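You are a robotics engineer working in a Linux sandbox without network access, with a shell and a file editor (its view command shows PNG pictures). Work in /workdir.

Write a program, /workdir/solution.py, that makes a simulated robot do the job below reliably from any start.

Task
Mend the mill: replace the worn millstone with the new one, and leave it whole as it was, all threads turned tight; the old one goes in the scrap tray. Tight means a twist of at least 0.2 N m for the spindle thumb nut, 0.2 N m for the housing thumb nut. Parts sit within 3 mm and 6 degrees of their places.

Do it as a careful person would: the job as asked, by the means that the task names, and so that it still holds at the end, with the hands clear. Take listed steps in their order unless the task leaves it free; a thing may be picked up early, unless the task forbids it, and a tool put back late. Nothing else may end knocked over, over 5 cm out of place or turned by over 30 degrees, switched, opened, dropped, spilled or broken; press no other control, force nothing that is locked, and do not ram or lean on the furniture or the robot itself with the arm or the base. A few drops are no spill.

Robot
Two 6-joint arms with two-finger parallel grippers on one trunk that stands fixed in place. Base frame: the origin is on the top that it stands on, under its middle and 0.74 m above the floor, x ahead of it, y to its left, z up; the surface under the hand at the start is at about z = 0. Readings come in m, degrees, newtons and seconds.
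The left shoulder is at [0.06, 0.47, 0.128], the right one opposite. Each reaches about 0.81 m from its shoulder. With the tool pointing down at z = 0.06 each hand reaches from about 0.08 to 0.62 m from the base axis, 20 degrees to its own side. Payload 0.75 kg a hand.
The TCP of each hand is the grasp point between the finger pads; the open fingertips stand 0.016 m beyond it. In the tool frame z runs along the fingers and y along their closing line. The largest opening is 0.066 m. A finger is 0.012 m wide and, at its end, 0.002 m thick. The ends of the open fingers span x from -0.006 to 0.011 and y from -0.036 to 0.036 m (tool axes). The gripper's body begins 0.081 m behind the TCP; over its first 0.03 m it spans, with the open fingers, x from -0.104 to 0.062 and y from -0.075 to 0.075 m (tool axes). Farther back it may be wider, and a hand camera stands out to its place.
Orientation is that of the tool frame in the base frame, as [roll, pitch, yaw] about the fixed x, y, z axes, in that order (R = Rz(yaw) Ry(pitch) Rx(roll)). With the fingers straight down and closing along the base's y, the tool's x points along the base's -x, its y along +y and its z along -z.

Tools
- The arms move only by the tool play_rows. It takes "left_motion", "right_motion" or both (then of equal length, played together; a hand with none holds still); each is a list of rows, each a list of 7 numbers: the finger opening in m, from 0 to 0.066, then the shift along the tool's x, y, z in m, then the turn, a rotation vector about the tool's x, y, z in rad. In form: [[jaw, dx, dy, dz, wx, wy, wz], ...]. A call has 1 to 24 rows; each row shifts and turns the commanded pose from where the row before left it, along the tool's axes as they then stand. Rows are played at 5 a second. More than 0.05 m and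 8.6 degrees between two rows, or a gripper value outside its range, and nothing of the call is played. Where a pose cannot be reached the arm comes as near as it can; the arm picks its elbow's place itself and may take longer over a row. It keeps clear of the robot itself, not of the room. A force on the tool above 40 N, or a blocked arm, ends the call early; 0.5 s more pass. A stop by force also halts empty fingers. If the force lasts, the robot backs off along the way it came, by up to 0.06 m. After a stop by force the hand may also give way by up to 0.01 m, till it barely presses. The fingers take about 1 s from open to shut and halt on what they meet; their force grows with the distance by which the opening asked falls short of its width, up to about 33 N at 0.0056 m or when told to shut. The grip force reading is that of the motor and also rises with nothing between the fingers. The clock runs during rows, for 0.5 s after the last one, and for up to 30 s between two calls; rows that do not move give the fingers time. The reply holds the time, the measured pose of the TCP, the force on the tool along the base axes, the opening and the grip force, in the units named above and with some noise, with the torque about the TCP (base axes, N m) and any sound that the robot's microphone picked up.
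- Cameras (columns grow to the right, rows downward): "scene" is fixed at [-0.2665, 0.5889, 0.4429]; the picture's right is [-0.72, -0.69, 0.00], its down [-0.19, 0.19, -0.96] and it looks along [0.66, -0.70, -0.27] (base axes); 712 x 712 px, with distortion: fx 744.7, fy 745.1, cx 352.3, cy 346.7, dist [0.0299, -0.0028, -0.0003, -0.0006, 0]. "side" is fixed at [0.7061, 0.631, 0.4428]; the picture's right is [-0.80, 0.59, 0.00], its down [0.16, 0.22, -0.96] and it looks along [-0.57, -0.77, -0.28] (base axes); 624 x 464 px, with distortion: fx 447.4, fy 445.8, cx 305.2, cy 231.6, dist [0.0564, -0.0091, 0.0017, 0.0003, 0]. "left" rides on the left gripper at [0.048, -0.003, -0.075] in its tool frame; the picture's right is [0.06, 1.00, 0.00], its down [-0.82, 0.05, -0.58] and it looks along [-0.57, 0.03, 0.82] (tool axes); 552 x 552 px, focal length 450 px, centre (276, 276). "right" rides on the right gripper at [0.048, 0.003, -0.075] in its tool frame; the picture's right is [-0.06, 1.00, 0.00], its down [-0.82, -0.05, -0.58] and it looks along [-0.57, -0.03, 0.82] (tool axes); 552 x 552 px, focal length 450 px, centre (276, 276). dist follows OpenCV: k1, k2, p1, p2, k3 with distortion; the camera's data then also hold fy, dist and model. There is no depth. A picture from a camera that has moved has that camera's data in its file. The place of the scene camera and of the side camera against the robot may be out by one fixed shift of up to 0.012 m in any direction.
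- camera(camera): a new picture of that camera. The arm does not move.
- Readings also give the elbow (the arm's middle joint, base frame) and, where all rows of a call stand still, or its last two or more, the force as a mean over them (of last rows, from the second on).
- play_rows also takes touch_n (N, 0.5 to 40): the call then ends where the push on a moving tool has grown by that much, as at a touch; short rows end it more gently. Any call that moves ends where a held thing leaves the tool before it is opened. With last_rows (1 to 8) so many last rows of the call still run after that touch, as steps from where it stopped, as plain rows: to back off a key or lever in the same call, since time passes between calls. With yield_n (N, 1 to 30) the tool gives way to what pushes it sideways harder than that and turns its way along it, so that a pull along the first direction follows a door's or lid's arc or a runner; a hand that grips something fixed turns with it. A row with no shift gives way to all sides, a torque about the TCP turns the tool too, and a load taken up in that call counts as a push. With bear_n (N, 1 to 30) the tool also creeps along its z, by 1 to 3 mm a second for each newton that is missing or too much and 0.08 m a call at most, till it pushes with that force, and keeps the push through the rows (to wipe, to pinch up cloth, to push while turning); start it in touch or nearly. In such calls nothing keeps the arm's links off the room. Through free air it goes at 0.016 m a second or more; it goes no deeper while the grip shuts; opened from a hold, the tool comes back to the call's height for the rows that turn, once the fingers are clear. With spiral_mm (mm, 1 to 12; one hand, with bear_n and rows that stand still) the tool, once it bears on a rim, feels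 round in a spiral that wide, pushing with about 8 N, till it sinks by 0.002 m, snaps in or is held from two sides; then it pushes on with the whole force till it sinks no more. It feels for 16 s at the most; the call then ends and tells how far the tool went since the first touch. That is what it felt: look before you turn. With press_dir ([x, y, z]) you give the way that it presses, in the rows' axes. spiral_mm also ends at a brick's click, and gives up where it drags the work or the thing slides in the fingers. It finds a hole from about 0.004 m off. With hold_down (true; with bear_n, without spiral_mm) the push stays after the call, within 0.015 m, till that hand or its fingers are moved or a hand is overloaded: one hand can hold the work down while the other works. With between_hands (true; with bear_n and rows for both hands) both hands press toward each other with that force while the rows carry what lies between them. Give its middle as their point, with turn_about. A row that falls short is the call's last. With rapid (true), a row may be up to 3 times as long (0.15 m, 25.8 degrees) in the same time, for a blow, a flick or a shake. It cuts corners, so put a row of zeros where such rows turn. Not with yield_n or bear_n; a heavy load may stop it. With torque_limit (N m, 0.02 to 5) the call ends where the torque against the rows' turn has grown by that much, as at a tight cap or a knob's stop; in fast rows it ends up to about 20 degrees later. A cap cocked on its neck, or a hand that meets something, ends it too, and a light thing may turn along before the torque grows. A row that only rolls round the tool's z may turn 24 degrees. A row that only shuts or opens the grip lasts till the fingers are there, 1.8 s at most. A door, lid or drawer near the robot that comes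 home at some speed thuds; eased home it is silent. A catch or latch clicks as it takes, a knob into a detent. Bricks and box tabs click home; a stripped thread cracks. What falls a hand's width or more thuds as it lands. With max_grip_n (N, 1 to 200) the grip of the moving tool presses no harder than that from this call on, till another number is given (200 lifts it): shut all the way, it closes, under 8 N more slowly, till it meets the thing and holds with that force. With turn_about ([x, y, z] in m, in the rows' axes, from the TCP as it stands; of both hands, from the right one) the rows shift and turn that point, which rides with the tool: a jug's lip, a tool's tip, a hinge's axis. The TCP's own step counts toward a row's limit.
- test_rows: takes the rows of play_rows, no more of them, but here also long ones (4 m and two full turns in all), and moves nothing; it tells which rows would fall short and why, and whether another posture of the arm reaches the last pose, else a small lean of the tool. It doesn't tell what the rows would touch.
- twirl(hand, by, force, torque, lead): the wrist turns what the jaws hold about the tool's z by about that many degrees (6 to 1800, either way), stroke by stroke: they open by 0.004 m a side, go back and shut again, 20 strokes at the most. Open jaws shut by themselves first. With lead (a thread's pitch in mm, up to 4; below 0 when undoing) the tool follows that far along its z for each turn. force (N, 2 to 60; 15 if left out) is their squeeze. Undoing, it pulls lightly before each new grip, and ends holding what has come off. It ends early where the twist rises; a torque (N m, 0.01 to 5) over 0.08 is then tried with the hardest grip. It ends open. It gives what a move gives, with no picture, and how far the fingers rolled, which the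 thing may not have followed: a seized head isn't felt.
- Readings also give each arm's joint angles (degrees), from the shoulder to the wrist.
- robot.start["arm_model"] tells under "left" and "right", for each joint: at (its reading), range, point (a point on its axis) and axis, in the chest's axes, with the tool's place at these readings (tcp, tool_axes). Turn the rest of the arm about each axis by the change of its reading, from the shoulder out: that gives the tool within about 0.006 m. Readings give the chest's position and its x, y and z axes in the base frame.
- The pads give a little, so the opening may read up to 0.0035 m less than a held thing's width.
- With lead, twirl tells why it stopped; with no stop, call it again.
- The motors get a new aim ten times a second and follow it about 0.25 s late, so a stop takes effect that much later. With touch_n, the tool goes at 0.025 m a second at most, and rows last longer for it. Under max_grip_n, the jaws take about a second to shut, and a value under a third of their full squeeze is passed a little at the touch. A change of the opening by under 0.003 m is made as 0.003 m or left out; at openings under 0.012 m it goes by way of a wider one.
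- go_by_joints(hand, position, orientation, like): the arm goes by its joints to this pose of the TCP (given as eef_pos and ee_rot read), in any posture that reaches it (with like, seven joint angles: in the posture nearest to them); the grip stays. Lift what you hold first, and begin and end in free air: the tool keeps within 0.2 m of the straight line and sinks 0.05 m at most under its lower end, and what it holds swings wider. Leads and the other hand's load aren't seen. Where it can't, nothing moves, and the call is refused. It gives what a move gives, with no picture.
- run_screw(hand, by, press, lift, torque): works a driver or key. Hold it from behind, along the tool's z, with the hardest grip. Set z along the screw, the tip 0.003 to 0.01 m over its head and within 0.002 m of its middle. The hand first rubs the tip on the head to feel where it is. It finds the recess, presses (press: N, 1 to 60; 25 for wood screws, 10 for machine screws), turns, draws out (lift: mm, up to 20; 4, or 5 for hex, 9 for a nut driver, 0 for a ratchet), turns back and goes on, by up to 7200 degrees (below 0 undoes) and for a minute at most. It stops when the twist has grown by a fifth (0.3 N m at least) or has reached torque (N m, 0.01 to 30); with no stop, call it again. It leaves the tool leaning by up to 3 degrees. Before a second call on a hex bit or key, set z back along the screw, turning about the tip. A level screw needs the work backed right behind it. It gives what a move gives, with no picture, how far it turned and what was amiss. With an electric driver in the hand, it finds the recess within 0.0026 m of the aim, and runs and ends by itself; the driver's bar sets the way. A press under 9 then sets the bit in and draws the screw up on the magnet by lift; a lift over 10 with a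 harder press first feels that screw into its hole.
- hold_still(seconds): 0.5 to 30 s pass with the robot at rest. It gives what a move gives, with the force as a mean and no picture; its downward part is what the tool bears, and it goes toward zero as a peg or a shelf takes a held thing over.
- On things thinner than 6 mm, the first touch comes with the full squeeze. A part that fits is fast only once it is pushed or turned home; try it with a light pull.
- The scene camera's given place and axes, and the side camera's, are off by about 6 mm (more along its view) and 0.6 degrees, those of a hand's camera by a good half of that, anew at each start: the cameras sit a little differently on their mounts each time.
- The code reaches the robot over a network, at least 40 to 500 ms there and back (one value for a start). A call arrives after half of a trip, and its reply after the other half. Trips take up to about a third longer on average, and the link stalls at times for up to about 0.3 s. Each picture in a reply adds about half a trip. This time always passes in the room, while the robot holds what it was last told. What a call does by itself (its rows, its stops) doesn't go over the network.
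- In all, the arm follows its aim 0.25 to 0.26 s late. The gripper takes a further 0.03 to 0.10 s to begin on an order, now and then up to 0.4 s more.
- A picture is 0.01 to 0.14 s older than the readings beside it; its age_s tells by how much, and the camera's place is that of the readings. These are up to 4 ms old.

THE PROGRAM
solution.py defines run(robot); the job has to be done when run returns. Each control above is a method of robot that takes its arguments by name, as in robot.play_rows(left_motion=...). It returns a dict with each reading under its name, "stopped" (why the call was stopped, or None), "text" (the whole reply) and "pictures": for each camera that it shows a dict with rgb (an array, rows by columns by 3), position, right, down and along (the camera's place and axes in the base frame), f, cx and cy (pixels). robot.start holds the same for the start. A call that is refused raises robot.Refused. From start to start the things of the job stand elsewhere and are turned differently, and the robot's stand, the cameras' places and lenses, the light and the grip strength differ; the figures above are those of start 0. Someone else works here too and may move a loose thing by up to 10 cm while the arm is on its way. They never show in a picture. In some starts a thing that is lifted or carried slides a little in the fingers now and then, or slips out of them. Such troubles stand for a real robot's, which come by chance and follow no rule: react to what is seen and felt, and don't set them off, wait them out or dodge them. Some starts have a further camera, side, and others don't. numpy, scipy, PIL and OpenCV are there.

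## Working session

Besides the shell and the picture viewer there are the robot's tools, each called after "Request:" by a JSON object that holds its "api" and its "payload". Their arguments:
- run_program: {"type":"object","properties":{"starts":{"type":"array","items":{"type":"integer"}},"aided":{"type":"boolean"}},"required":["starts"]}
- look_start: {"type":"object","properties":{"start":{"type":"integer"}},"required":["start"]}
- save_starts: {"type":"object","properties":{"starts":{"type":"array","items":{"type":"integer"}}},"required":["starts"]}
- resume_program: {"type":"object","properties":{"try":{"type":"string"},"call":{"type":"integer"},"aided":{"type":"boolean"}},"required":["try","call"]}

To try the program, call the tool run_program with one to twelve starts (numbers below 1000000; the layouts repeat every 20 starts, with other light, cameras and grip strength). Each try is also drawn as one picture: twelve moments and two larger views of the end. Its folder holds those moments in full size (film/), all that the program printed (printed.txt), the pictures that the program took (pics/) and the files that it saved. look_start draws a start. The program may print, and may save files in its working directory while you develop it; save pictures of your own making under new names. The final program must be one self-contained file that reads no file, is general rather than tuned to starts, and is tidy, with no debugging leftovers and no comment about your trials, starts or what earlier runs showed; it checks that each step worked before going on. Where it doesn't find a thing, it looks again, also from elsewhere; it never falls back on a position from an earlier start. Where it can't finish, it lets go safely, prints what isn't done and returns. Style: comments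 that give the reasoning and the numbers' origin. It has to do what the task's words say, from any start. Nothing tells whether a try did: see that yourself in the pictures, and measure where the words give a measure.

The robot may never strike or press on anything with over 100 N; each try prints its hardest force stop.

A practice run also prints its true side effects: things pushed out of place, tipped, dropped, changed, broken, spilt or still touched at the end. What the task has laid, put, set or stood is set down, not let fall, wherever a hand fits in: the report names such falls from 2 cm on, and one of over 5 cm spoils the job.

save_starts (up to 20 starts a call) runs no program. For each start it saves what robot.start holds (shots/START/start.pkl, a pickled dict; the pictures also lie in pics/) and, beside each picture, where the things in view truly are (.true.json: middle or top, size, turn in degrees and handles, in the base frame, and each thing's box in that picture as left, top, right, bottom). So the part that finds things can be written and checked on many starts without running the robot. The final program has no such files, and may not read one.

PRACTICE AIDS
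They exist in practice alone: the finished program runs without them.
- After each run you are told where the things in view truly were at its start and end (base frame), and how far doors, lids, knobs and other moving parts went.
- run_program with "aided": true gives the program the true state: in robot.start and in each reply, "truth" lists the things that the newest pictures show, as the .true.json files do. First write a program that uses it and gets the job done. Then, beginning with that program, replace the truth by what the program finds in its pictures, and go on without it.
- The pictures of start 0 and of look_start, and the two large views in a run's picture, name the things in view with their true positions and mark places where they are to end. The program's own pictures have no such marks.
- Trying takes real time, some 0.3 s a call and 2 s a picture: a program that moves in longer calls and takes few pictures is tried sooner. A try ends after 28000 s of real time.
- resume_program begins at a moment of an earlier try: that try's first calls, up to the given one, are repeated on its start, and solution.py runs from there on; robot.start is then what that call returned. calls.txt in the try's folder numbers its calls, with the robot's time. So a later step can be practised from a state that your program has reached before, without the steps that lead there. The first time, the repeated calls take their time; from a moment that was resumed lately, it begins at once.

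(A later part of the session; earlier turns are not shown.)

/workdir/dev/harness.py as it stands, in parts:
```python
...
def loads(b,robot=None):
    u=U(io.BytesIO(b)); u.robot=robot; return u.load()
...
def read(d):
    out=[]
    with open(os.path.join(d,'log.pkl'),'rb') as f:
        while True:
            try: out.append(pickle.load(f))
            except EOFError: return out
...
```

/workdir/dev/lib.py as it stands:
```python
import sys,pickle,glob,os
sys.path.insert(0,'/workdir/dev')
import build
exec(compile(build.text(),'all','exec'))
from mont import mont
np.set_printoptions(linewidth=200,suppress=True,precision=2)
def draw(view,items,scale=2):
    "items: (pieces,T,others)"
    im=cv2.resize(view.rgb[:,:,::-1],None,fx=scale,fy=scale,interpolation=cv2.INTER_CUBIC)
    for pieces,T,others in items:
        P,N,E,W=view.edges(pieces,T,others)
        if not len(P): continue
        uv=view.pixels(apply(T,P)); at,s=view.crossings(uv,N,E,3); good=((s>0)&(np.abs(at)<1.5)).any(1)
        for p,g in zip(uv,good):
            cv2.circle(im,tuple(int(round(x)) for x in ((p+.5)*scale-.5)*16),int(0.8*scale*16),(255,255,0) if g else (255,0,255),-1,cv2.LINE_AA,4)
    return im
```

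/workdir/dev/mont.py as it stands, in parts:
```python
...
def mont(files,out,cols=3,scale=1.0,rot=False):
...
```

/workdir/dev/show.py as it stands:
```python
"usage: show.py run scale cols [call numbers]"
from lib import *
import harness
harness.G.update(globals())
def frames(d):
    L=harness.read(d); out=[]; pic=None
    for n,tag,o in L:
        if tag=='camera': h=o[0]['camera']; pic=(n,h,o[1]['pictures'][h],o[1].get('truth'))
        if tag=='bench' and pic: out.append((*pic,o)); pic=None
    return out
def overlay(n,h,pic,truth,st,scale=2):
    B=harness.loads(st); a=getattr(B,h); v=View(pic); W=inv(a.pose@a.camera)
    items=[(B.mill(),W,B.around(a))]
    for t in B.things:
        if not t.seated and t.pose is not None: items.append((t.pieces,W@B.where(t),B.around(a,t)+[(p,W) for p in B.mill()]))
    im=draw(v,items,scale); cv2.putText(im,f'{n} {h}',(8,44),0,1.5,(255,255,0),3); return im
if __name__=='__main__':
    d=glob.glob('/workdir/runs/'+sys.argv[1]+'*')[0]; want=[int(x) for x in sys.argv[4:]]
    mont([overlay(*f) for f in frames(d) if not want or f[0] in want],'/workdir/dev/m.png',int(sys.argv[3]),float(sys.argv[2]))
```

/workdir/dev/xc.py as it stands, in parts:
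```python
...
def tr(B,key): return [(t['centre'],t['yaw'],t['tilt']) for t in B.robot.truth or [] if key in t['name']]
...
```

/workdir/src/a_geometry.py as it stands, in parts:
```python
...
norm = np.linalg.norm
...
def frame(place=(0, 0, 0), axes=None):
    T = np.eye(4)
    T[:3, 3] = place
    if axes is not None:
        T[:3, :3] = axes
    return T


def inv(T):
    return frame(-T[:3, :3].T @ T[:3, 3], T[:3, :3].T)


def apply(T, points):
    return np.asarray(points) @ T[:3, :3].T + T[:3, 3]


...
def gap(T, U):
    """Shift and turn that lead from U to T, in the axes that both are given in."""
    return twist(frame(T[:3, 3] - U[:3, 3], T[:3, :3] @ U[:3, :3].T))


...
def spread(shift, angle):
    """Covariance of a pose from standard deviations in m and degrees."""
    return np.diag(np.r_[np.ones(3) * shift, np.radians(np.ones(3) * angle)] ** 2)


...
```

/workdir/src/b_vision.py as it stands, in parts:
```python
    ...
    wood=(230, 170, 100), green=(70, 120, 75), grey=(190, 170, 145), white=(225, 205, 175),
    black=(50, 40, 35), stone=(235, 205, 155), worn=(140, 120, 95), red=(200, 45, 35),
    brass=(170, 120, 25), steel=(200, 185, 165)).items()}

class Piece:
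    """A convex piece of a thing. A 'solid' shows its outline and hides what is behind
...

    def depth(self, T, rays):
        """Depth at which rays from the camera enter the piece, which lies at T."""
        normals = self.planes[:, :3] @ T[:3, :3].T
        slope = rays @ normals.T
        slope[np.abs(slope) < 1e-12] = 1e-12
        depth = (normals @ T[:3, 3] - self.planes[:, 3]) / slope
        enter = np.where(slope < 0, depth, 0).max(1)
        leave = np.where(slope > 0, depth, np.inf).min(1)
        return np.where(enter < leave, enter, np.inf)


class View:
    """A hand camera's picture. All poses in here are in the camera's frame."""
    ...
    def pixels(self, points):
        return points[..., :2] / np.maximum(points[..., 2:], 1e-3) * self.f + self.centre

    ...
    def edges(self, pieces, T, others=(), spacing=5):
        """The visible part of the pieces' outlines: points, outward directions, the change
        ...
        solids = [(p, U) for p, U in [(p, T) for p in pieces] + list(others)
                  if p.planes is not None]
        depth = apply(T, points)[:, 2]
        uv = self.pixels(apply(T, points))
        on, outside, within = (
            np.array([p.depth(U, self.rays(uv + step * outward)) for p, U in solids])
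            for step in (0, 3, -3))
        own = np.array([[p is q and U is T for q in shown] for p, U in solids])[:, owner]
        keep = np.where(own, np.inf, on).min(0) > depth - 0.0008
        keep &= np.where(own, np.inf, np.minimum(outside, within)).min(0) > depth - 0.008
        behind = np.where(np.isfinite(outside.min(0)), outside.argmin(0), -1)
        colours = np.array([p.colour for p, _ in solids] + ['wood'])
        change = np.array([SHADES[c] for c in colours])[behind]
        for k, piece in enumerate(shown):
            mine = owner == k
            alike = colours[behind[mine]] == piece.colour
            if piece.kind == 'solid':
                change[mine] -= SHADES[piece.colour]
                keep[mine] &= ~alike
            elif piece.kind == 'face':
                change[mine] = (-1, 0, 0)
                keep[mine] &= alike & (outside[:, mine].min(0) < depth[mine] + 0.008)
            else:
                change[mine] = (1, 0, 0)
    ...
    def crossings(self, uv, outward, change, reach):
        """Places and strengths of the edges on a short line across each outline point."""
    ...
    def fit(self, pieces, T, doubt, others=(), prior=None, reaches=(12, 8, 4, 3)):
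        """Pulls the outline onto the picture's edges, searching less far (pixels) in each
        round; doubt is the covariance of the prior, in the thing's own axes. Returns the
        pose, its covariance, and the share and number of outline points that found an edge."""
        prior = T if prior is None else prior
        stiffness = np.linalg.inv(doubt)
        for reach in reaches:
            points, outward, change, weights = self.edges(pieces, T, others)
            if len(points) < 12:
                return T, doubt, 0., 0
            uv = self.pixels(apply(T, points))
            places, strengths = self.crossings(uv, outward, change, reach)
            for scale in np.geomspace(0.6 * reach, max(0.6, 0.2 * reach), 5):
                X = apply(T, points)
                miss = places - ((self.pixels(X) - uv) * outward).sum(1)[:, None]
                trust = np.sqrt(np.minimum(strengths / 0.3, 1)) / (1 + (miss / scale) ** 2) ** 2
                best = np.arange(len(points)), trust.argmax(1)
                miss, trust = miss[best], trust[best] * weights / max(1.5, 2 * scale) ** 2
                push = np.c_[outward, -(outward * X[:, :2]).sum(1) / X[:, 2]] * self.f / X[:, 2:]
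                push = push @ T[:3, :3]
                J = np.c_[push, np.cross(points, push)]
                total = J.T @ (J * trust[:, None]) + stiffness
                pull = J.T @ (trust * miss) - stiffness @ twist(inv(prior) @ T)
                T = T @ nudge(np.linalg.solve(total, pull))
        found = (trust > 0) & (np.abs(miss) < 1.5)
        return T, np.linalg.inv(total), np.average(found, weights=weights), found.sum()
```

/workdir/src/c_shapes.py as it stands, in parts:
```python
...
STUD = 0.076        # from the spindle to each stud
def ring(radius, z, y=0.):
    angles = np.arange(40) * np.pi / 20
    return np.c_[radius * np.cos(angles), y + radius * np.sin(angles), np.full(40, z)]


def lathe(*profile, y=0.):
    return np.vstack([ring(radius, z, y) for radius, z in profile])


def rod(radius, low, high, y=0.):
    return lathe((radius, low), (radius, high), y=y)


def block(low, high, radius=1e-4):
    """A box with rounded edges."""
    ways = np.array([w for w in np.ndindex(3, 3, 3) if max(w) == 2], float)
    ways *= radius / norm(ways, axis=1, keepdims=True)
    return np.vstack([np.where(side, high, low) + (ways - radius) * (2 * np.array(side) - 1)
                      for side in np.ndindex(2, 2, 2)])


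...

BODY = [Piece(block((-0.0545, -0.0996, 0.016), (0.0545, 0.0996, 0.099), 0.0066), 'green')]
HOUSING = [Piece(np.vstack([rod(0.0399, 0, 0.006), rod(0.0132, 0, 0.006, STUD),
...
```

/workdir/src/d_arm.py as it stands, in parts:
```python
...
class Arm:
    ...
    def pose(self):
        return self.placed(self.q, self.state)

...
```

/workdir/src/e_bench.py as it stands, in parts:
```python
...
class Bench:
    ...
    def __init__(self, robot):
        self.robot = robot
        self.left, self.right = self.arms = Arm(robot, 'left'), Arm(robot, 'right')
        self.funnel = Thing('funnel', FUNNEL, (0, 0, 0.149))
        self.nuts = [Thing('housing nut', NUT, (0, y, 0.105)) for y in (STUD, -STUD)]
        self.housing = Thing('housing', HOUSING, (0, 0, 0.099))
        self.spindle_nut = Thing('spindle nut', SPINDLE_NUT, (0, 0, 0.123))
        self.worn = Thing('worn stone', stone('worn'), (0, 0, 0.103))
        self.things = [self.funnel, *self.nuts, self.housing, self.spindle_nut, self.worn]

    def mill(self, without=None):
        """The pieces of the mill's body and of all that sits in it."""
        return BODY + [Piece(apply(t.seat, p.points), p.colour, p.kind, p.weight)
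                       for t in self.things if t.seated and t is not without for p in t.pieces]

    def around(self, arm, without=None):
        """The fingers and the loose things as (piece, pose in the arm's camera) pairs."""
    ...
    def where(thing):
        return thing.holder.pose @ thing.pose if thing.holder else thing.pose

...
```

View /workdir/dev/m1.png

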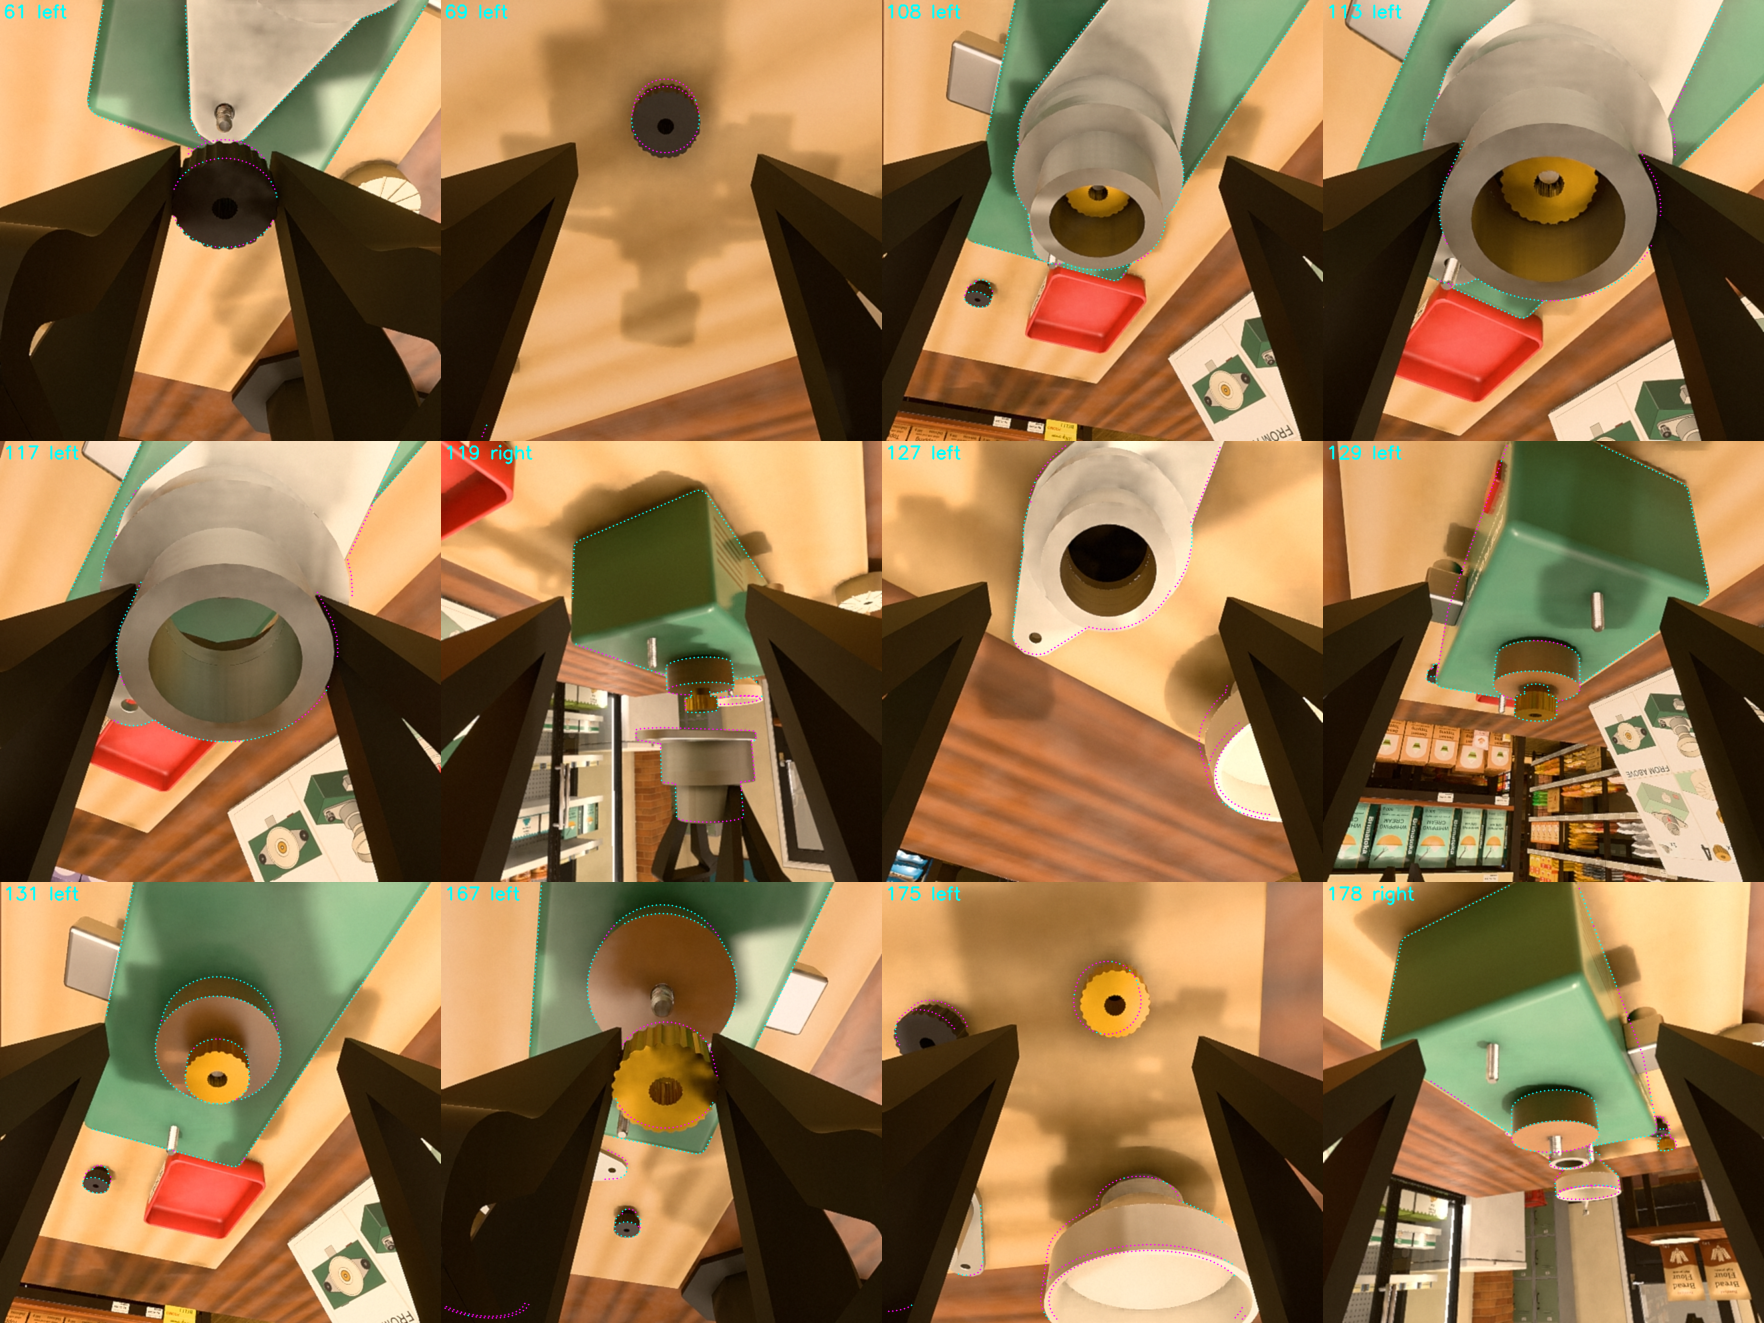

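View /workdir/dev/m.png

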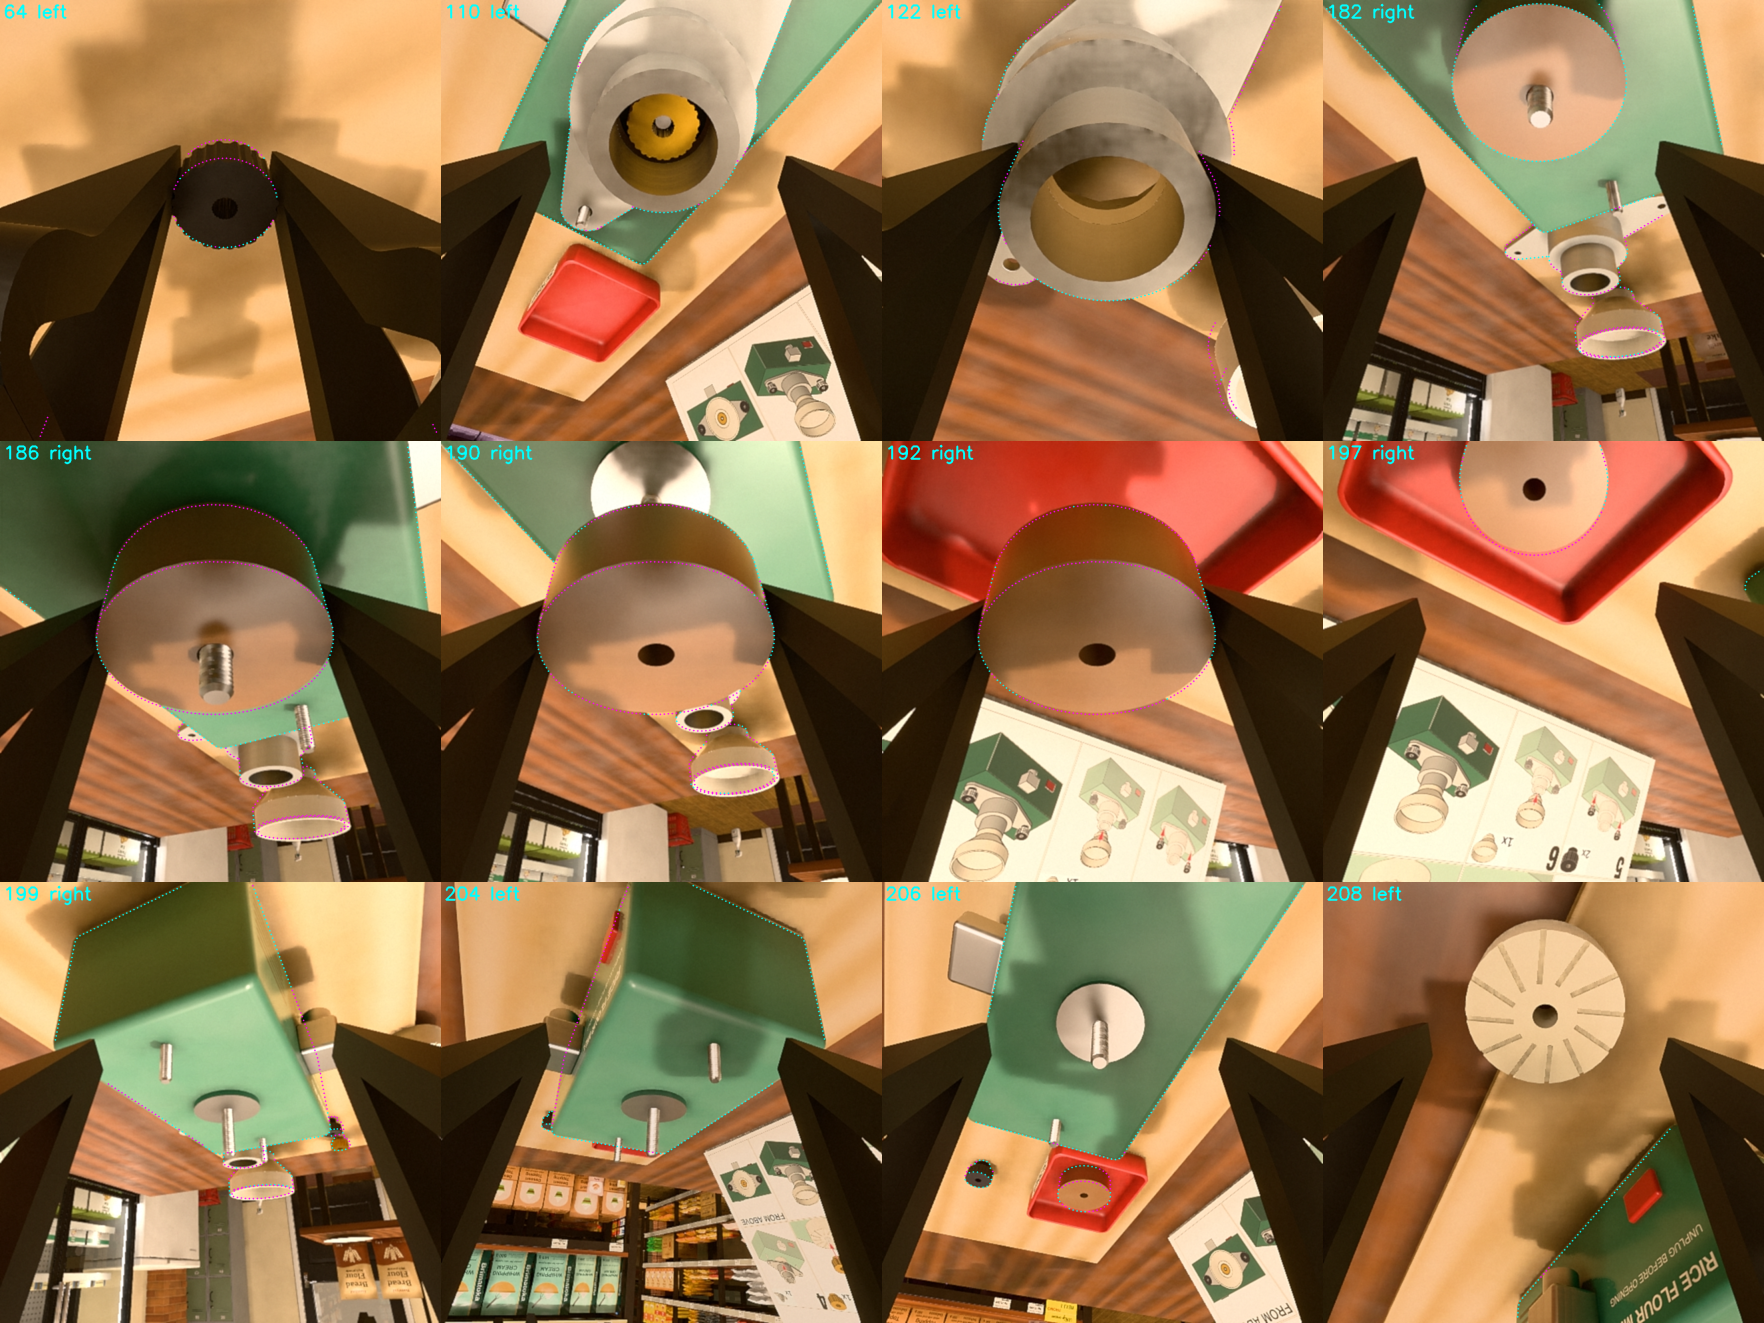

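```bash
cd /workdir/dev; cat > crop.py <<'E'
from show import *
def crop(f,p,half,size=400,fn=None):
    n,h,pic,truth,st=f; B=harness.loads(st); a=getattr(B,h); v=View(pic); W=inv(a.pose@a.camera)
    X=apply(W,p); c=v.pixels(X); r=half/X[2]*v.f; k=size/(2*r)
    M=np.array([[k,0,size/2-k*c[0]],[0,k,size/2-k*c[1]]])
    im=cv2.warpAffine(v.rgb[:,:,::-1].copy(),M,(size,size),flags=cv2.INTER_CUBIC)
    if fn is not None:
        for u in v.pixels(apply(W,fn)): cv2.circle(im,tuple(np.round((M@np.r_[u,1])*16).astype(int)),16,(255,255,0),-1,cv2.LINE_AA,4)
    cv2.putText(im,str(n),(4,18),0,0.6,(255,255,0),2)
    return im
if __name__=='__main__':
    F={f[0]:f for f in frames('/workdir/runs/008_start0')}; F.update({1000+f[0]:f for f in frames('/workdir/runs/005_start0')})
    stud=lambda y: lathe((0.003,0.099),(0.003,0.117),y=y)[::2]
    sp=lathe((0.003,0.103),(0.003,0.135),(0.02,0.103))[::2]
    ims=[crop(F[199],(0,-STUD,0.11),0.016,fn=stud(-STUD)),crop(F[129],(0,STUD,0.11),0.016,fn=stud(STUD)),crop(F[199],(0,0,0.115),0.028,fn=sp),crop(F[206],(0,0,0.115),0.028,fn=sp),
      crop(F[186],(0,0,0.127),0.012,fn=lathe((0.004,0.123),(0.003,0.135))[::2]),crop(F[119],(0,0,0.13),0.03),crop(F[129],(0,0,0.13),0.03),crop(F[61],(0,STUD,0.11),0.012,fn=lathe((0.004,0.105),(0.003,0.117),y=STUD)[::2]),
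      crop(F[1022],(0,0,0.185),0.04),crop(F[110],(0,-STUD,0.11),0.018,fn=lathe((0.004,0.105),(0.003,0.117),y=-STUD)[::2]),crop(F[110],(0,0,0.15),0.03,fn=lathe((0.0175,0.161),(0.0035,0.141))[::2]),crop(F[1022],(0,-STUD,0.115),0.02)]
    mont(ims,'m.png',4,400/552)
E
python3 crop.py
```

```text
(no output)
```

View /workdir/dev/m.png

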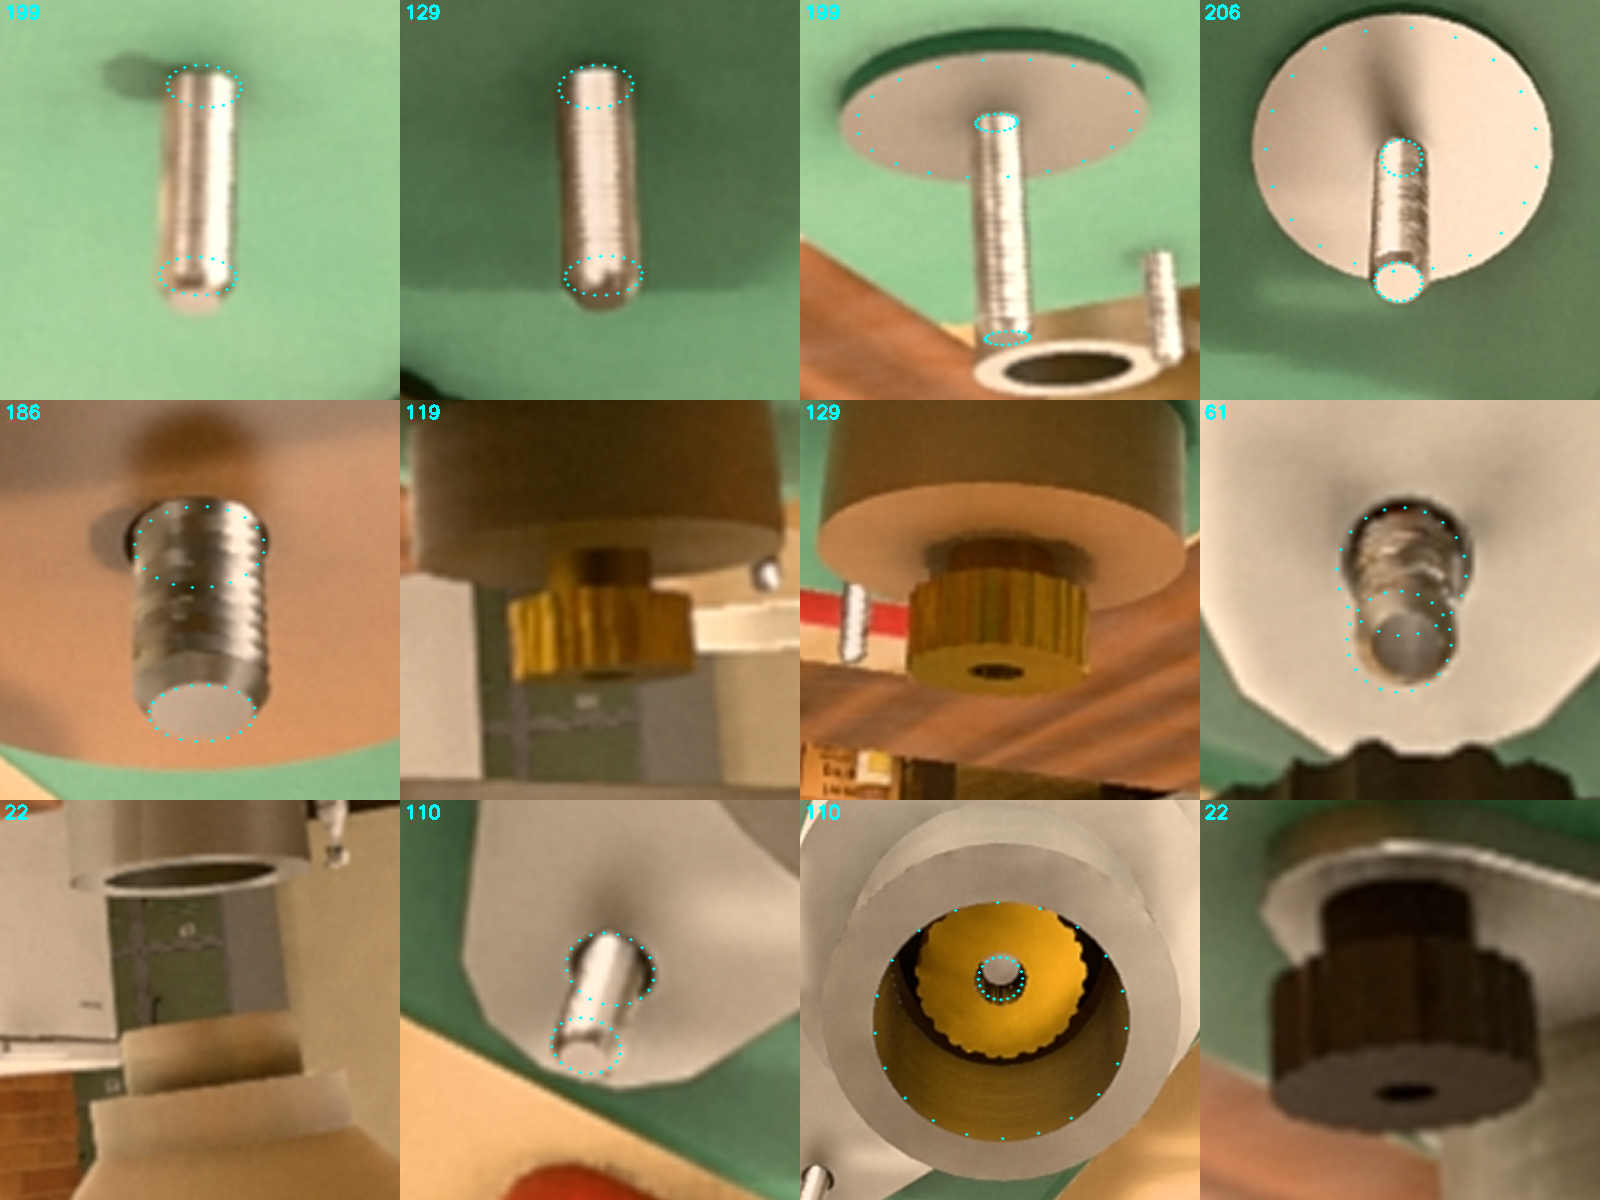

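```bash
cd /workdir; python3 - <<'E'
p='src/b_vision.py'; s=open(p).read()
s=s.replace("found = (trust > 0) & (np.abs(miss) < 1.5)","found = (trust > 0) & (np.abs(miss) < np.maximum(1.5, 0.0004 * self.f / X[:, 2]))")
s=s.replace("worn=(140, 120, 95)","worn=(150, 100, 60)").replace("brass=(170, 120, 25)","brass=(160, 105, 15)")
open(p,'w').write(s)
p='src/a_geometry.py'; s=open(p).read()
s+='''def carried(doubt, T):
    """The covariance of a frame's pose, in the own axes of something that rides on it at T."""
    R = T[:3, :3].T
    A = np.block([[R, R @ np.cross(T[:3, 3], np.eye(3))], [np.zeros((3, 3)), R]])
    return A @ doubt @ A.T


'''
open(p,'w').write(s)
E
cat > dev/ba2.py <<'E'
from show import *
D=dict(bx=0.0545,by=0.0996,bz0=0.016,br=0.0066,fl=0.0222,spr=0.0039,str=0.003,stz=0.119,pr=0.0399,pe=0.0132,dr=0.0362,dz=0.0356,nr=0.0254,ni=0.0177,eh=0.004,
 so=0.017,fz0=0.0217,fz1=0.0499,fr=0.0504,fi=0.0464,th=0.012,tz=0.024,hr=0.0077,hz=0.0092,kr=0.0132,kh=0.0032,shz=0.006,skr=0.0132,skh=0.004,sr=0.028,sh=0.0043,tx=0.05,ty=0.06,tr=0.01,tb=0.002)
def shapes(D):
    g=type('G',(),D)
    return dict(body=[Piece(block((-g.bx,-g.by,g.bz0),(g.bx,g.by,0.099),g.br),'green'),Piece(rod(g.fl,0.099,0.103),'steel'),Piece(lathe((g.spr,0.103),(g.spr,0.133),(0.0028,0.135)),'steel')]+[Piece(lathe((g.str,0.099),(g.str,g.stz-0.0015),(0.0022,g.stz),y=y),'steel') for y in(STUD,-STUD)],
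    housing=[Piece(np.vstack([rod(g.pr,0,0.006),rod(g.pe,0,0.006,STUD),rod(g.pe,0,0.006,-STUD)]),'grey'),Piece(rod(g.dr,0.006,g.dz),'grey'),Piece(rod(g.nr,g.dz,0.062),'grey'),Piece(ring(g.ni,0.062),'grey','hole')]+[Piece(ring(g.eh,0.006,y),'grey','hole') for y in(STUD,-STUD)],
    funnel=[Piece(rod(g.so,0,0.012),'white'),Piece(rod(g.nr,0.012,g.fz0),'white'),Piece(lathe((g.nr,g.fz0),(g.fr,g.fz1),(g.fr,0.072)),'white'),Piece(ring(g.fr,0.072),'white','face'),Piece(ring(g.fi,0.072),'white','hole')],
    nut=[Piece(rod(g.hr,0,g.hz),'black'),Piece(rod(g.kr,g.hz,0.02),'black'),Piece(ring(g.kr,0.02),'black','face'),Piece(ring(g.kh,0.02),'black','hole')],
    snut=[Piece(rod(g.hr,0,g.shz),'brass'),Piece(rod(g.skr,g.shz,0.018),'brass'),Piece(ring(g.skr,0.018),'brass','face'),Piece(ring(g.skh,0.018),'brass','hole')],
    worn=[Piece(rod(g.sr,0,0.02),'worn'),Piece(ring(g.sr,0.02),'worn','face'),Piece(ring(g.sh,0.02),'worn','hole')],
    tray=[Piece(np.vstack([block((-g.tx,-g.ty,0),(g.tx,g.ty,0.1),g.tr)*(1,1,0)+(0,0,0.028),block((-g.tx+g.tb,-g.ty+g.tb,0),(g.tx-g.tb,g.ty-g.tb,0.1),g.tr)*(1,1,0)]),'red')])
key={'funnel':'funnel','housing nut':'nut','housing':'housing','spindle nut':'snut','worn stone':'worn'}
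items=[]
for d in('005_start0','008_start0'):
    for n,h,pic,truth,st in frames('/workdir/runs/'+d):
        if d[2]=='5' and n>39: continue
        B=harness.loads(st); a=getattr(B,h); v=View(pic); W=inv(a.pose@a.camera)
        parts=[('body',np.eye(4))]+[(key[t.name],t.seat) for t in B.things if t.seated]
        if n<186 or d[2]=='5': parts.append(('tray',frame((0.07,-0.23,0.014))))
        items.append(dict(v=v,T=W,parts=parts,others=B.around(a),n=n))
        if a.held and n not in(18,): items.append(dict(v=v,T=inv(a.camera)@a.held.pose,parts=[(key[a.held.name],np.eye(4))],others=B.around(a,a.held)+[(p,W) for p in B.mill()],n=-n))
def build(S,parts): return [Piece(apply(U,p.points),p.colour,p.kind) for k,U in parts for p in S[k]]
names=list(D)
for it_ in range(3):
    S=shapes(D); S2={k:shapes({**D,k:D[k]+1e-4}) for k in names}
    H=np.eye(len(D))/0.002**2; b=np.zeros(len(D)); tot=[]
    for it in items:
        v=it['v']; pcs=build(S,it['parts']); doubt=spread(0.001,0.4) if it['n']>0 else spread(0.002,2)
        T,_,share,count=v.fit(pcs,it['T'],doubt,it['others'],reaches=(10,6,4,3) if it_==0 else (4,3))
        if share<0.4 or count<30: continue
        it['T']=T; tot.append(share); rows=[];res=[];ws=[]
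        flat=[(k,U,j) for k,U in it['parts'] for j in range(len(S[k]))]
        P,N,E,Wt=v.edges([Piece(p.points,p.colour,p.kind,i+1) for i,p in enumerate(pcs)],T,it['others']); own=Wt.astype(int)-1
        X=apply(T,P); uv=v.pixels(X); at,s=v.crossings(uv,N,E,6); tr=np.sqrt(np.minimum(s/0.3,1))/(1+(at/(2 if it_ else 3))**2)**2; m=np.arange(len(P)),tr.argmax(1)
        push=(np.c_[N,-(N*X[:,:2]).sum(1)/X[:,2]]*v.f/X[:,2:])@T[:3,:3]; Jp=np.c_[push,np.cross(P,push)]; Jd=np.zeros((len(P),len(D)))
        for i,(k,U,j) in enumerate(flat):
            sel=own==i
            if not sel.any(): continue
            u0=(v.pixels(apply(T@U,S[k][j].points))@N[sel].T).max(0)
            for c,nm in enumerate(names):
                if not np.array_equal(S2[nm][k][j].points,S[k][j].points): Jd[sel,c]=((v.pixels(apply(T@U,S2[nm][k][j].points))@N[sel].T).max(0)-u0)/1e-4
        w=tr[m]/2; r=at[m]; A=Jp.T@(Jp*w[:,None])+np.linalg.inv(doubt); C=Jp.T@(Jd*w[:,None])
        H+=Jd.T@(Jd*w[:,None])-C.T@np.linalg.solve(A,C); b+=Jd.T@(w*r)-C.T@np.linalg.solve(A,Jp.T@(w*r))
    x=np.linalg.solve(H,b); sd=np.sqrt(np.diag(np.linalg.inv(H)))
    for c,nm in enumerate(names): D[nm]+=x[c]
    print(len(tot),np.mean(tot))
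print(' '.join(f'{nm}={D[nm]*1e3:.2f}({sd[c]*1e3:.2f})' for c,nm in enumerate(names)))
E
cd dev; time python3 ba2.py
```

```text
55 0.7991736281218459
56 0.8147061193514432
56 0.8166030874446714
bx=54.51(0.02) by=99.49(0.06) bz0=16.09(0.16) br=6.02(0.12) fl=21.92(0.07) spr=3.74(0.06) str=2.89(0.04) stz=118.75(0.17) pr=39.86(0.03) pe=13.40(0.03) dr=36.15(0.05) dz=36.02(0.16) nr=25.20(0.03) ni=17.86(0.02) eh=3.93(0.07) so=17.00(2.00) fz0=21.70(2.00) fz1=49.88(0.33) fr=50.50(0.11) fi=46.49(0.12) th=12.00(2.00) tz=24.00(2.00) hr=7.55(0.29) hz=9.22(0.16) kr=13.15(0.03) kh=3.18(0.03) shz=6.79(0.23) skr=13.19(0.05) skh=4.14(0.05) sr=28.10(0.03) sh=4.39(0.04) tx=49.07(0.10) ty=58.97(0.11) tr=5.68(0.35) tb=2.77(0.14)
real	0m13.425s
user	0m20.643s
sys	0m0.256s
```

```bash
cd /workdir; python3 - <<'E'
p='src/b_vision.py'; s=open(p).read()
s=s.replace("""it, a 'screen' only hides; a 'face' is a bright top, a 'hole' a dark opening.\"\"\"""","""it, a 'screen' only hides; a 'face' is a bright top, a 'hole' a dark opening, and a
    'throat' a hole deep inside a hollow thing.\"\"\"""")
s=s.replace("""        keep = np.where(own, np.inf, on)""","""        colours = np.array([p.colour for p, _ in solids] + ['wood'])
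        for k, piece in enumerate(shown):
            if piece.kind == 'throat':
                own[np.ix_(colours[:-1] == piece.colour, owner == k)] = True
        keep = np.where(own, np.inf, on)""")
s=s.replace("""outside.argmin(0), -1)
        colours = np.array([p.colour for p, _ in solids] + ['wood'])
""","""outside.argmin(0), -1)
""")
s=s.replace('''    def depth(self, T, rays):''','''    def distance(self, points):
        """About how far each point lies outside the piece."""
        return (points @ self.planes[:, :3].T + self.planes[:, 3]).max(1)

    def depth(self, T, rays):''')
open(p,'w').write(s)
p='src/c_shapes.py'; s=open(p).read()
s=s[:s.index('BODY = [')]+'''def pin(radius, low, high, y=0.):
    return Piece(lathe((radius, low), (radius, high - 0.0015), (radius - 0.0008, high), y=y), 'steel')


def wheel(colour, radius, bore, low, high):
    return [Piece(rod(radius, low, high), colour), Piece(ring(radius, high), colour, 'face'),
            Piece(ring(bore, high), colour, 'hole')]


BODY = [Piece(block((-0.0545, -0.0995, 0.016), (0.0545, 0.0995, 0.099), 0.006), 'green'),
        Piece(rod(0.0219, 0.099, 0.103), 'steel'), pin(0.00375, 0.103, 0.135),
        pin(0.0029, 0.099, 0.119, STUD), pin(0.0029, 0.099, 0.119, -STUD)]
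HOUSING = [Piece(np.vstack([rod(0.0399, 0, 0.006), rod(0.0134, 0, 0.006, STUD),
                            rod(0.0134, 0, 0.006, -STUD)]), 'grey'),
           Piece(rod(0.0362, 0.006, 0.036), 'grey'), Piece(rod(0.0252, 0.036, 0.062), 'grey'),
           Piece(ring(0.0179, 0.062), 'grey', 'hole'),
           Piece(ring(0.0039, 0.006, STUD), 'grey', 'hole'),
           Piece(ring(0.0039, 0.006, -STUD), 'grey', 'hole')]
FUNNEL = [Piece(rod(0.017, 0, 0.012), 'white'), Piece(rod(0.0252, 0.012, 0.0217), 'white'),
          Piece(lathe((0.0252, 0.0217), (0.0505, 0.0499), (0.0505, 0.072)), 'white'),
          Piece(ring(0.0505, 0.072), 'white', 'face'), Piece(ring(0.0465, 0.072), 'white', 'hole'),
          Piece(ring(0.012, 0.022), 'white', 'throat')]
NUT = [Piece(rod(0.0076, 0, 0.0092), 'black')] + wheel('black', 0.01315, 0.0032, 0.0092, 0.020)
SPINDLE_NUT = [Piece(rod(0.0076, 0, 0.0068), 'brass')] + wheel('brass', 0.0132, 0.0041, 0.0068, 0.018)
WORN_STONE = wheel('worn', 0.028, 0.0044, 0, 0.020)
NEW_STONE = wheel('stone', 0.028, 0.0044, 0, 0.020)
TRAY = [Piece(block(low, high, 0.002), 'red') for low, high in (
    ((-0.047, -0.057, 0), (0.047, 0.057, 0.004)),
    ((-0.049, -0.059, 0.002), (-0.045, 0.059, 0.028)), ((0.045, -0.059, 0.002), (0.049, 0.059, 0.028)),
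    ((-0.049, -0.059, 0.002), (0.049, -0.055, 0.028)), ((-0.049, 0.055, 0.002), (0.049, 0.059, 0.028)))]


class Thing:
    """A part, with its origin in the middle of its underside.

    pose is in the mill's frame, or in the tool frame while an arm holds it, or None while it
    is not known. seat is its place in the mill. The fingers take it where it is width wide,
    with the TCP at hold, as [off its axis, up]. On its way in it meets its stud or rim at
    entry above the seat, and slides down to rest above the seat, where a thread begins."""

    def __init__(self, name, pieces, seat=None, width=0., hold=(0, 0), entry=0., rest=0.):
        self.name, self.pieces = name, pieces
        self.width, self.hold, self.entry, self.rest = width, hold, entry, rest
        self.seat = self.pose = None if seat is None else frame(seat)
        self.seated, self.holder = seat is not None, None
        self.points = np.vstack([p.points for p in pieces])
        self.radius = norm(self.points[:, :2], axis=1).max()
        self.height = self.points[:, 2].max()
        self.round = np.ptp(self.points[:, 1]) < 1.05 * np.ptp(self.points[:, 0])


'''
open(p,'w').write(s)
p='src/e_bench.py'; s=open(p).read()
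a=s.index("        self.funnel = Thing"); b=s.index("    def mill(")
s=s[:a]+'''        self.funnel = Thing('funnel', FUNNEL, (0, 0, 0.149), 0.004, (0.0485, 0.071), 0.012)
        self.nuts = [Thing('housing nut', NUT, (0, y, 0.105), 0.0263, (0, 0.022), 0.014, 0.006)
                     for y in (STUD, -STUD)]
        self.housing = Thing('housing', HOUSING, (0, 0, 0.099), 0.0504, (0, 0.058), 0.020)
        self.spindle_nut = Thing('spindle nut', SPINDLE_NUT, (0, 0, 0.123), 0.0263, (0, 0.021),
                                 0.012, 0.0075)
        self.worn, self.new = (Thing(name, pieces, (0, 0, 0.103), 0.056, (0, 0.020), 0.032)
                               for name, pieces in (('worn stone', WORN_STONE), ('new stone', NEW_STONE)))
        self.new.pose, self.new.seated = None, False
        self.tray = Thing('scrap tray', TRAY)
        self.things = [self.funnel, *self.nuts, self.housing, self.spindle_nut, self.worn,
                       self.new, self.tray]

'''+s[b:]
open(p,'w').write(s)
E
cd dev; cat > t11.py <<'E'
from show import *
F={f[0]:f for f in frames('/workdir/runs/005_start0')}
res={}
for r in (0.011,0.0115,0.012,0.0125,0.013):
  for z in (0.018,0.020,0.022,0.024,0.026):
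    tot=[]
    for n in (4,9,12):
        _,h,pic,truth,st=F[n]; B=harness.loads(st); a=getattr(B,h); v=View(pic); W=inv(a.pose@a.camera)@B.funnel.seat
        P,N,E,_=v.edges([Piece(ring(r,z),'white','throat')],W,B.around(a))
        if not len(P): continue
        at,s=v.crossings(v.pixels(apply(W,P)),N,E,6); k=s.argmax(1); tot.append(np.median(np.abs(at[np.arange(len(k)),k])))
    res[r,z]=np.mean(tot)
print(sorted(res.items(),key=lambda x:x[1])[:5])
ims=[]
for n in (18,20,25,30,12):
    _,h,pic,truth,st=F[n]; B=harness.loads(st); a=getattr(B,h); v=View(pic); t=B.funnel; W=inv(a.pose@a.camera); T0=W@B.where(t)
    oth=B.around(a,t)+[(p,W) for p in B.mill(t)]
    T,d,share,c=v.fit(FUNNEL,T0,spread(0.003,4),oth,reaches=(24,16,8,4,3)); x=gap(inv(W)@T,inv(W)@T0); print(n,share,c,x[:3]*1e3,np.degrees(x[3:]),np.sqrt(np.diag(d))*1e3)
    ims.append(draw(v,[(FUNNEL,T,oth)]))
mont(ims[:4],'m.png',4,0.8)
import harness
for n,tag,o in harness.read('/workdir/runs/005_start0'):
    if tag=='camera' and 17<n<31: print(n,[(t['centre'],t['tilt'],t['foot_top_z']) for t in o[1]['truth'] if 'funnel' in t['name']])
E
python3 t11.py
```

```text
[((0.013, 0.024), np.float64(4.187807147701581)), ((0.013, 0.02), np.float64(4.450251335899035)), ((0.0125, 0.026), np.float64(4.524683836847544)), ((0.0125, 0.024), np.float64(4.600894100343187)), ((0.012, 0.026), np.float64(4.712151702571039))]
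18 0.5128205128205128 100 [-0.55  1.64 -1.32] [-1.79 -1.62 -0.22] [ 0.37  0.48  0.85  8.43  4.35 24.57]
20 0.5561224489795918 109 [-2.13  1.24  0.08] [-2.47 -1.11  0.56] [ 0.36  0.56  0.74  9.35  4.04 28.23]
25 0.27155172413793105 63 [-0.03  1.61  1.51] [ 0.47 -0.42  0.41] [ 0.73  0.6   1.07  9.64  9.09 35.82]
30 0.5806451612903226 108 [0.82 0.49 2.27] [-1.14 -1.84 -0.2 ] [ 0.55  0.46  0.57  8.5   7.55 32.12]
12 0.8755555555555555 197 [0.03 1.96 0.98] [ 1.56  0.01 -0.27] [ 0.39  0.34  0.37  5.8   5.64 23.06]
18 [([0.314, 0.067, 0.187], 4, [0.146, 0.227])]
20 [([0.313, 0.068, 0.226], 4, [0.184, 0.267])]
22 [([0.313, 0.068, 0.226], 4, [0.185, 0.267])]
25 [([0.401, 0.414, 0.079], 3, [0.039, 0.119])]
30 [([0.404, 0.416, 0.05], 0, [0.014, 0.086])]
```

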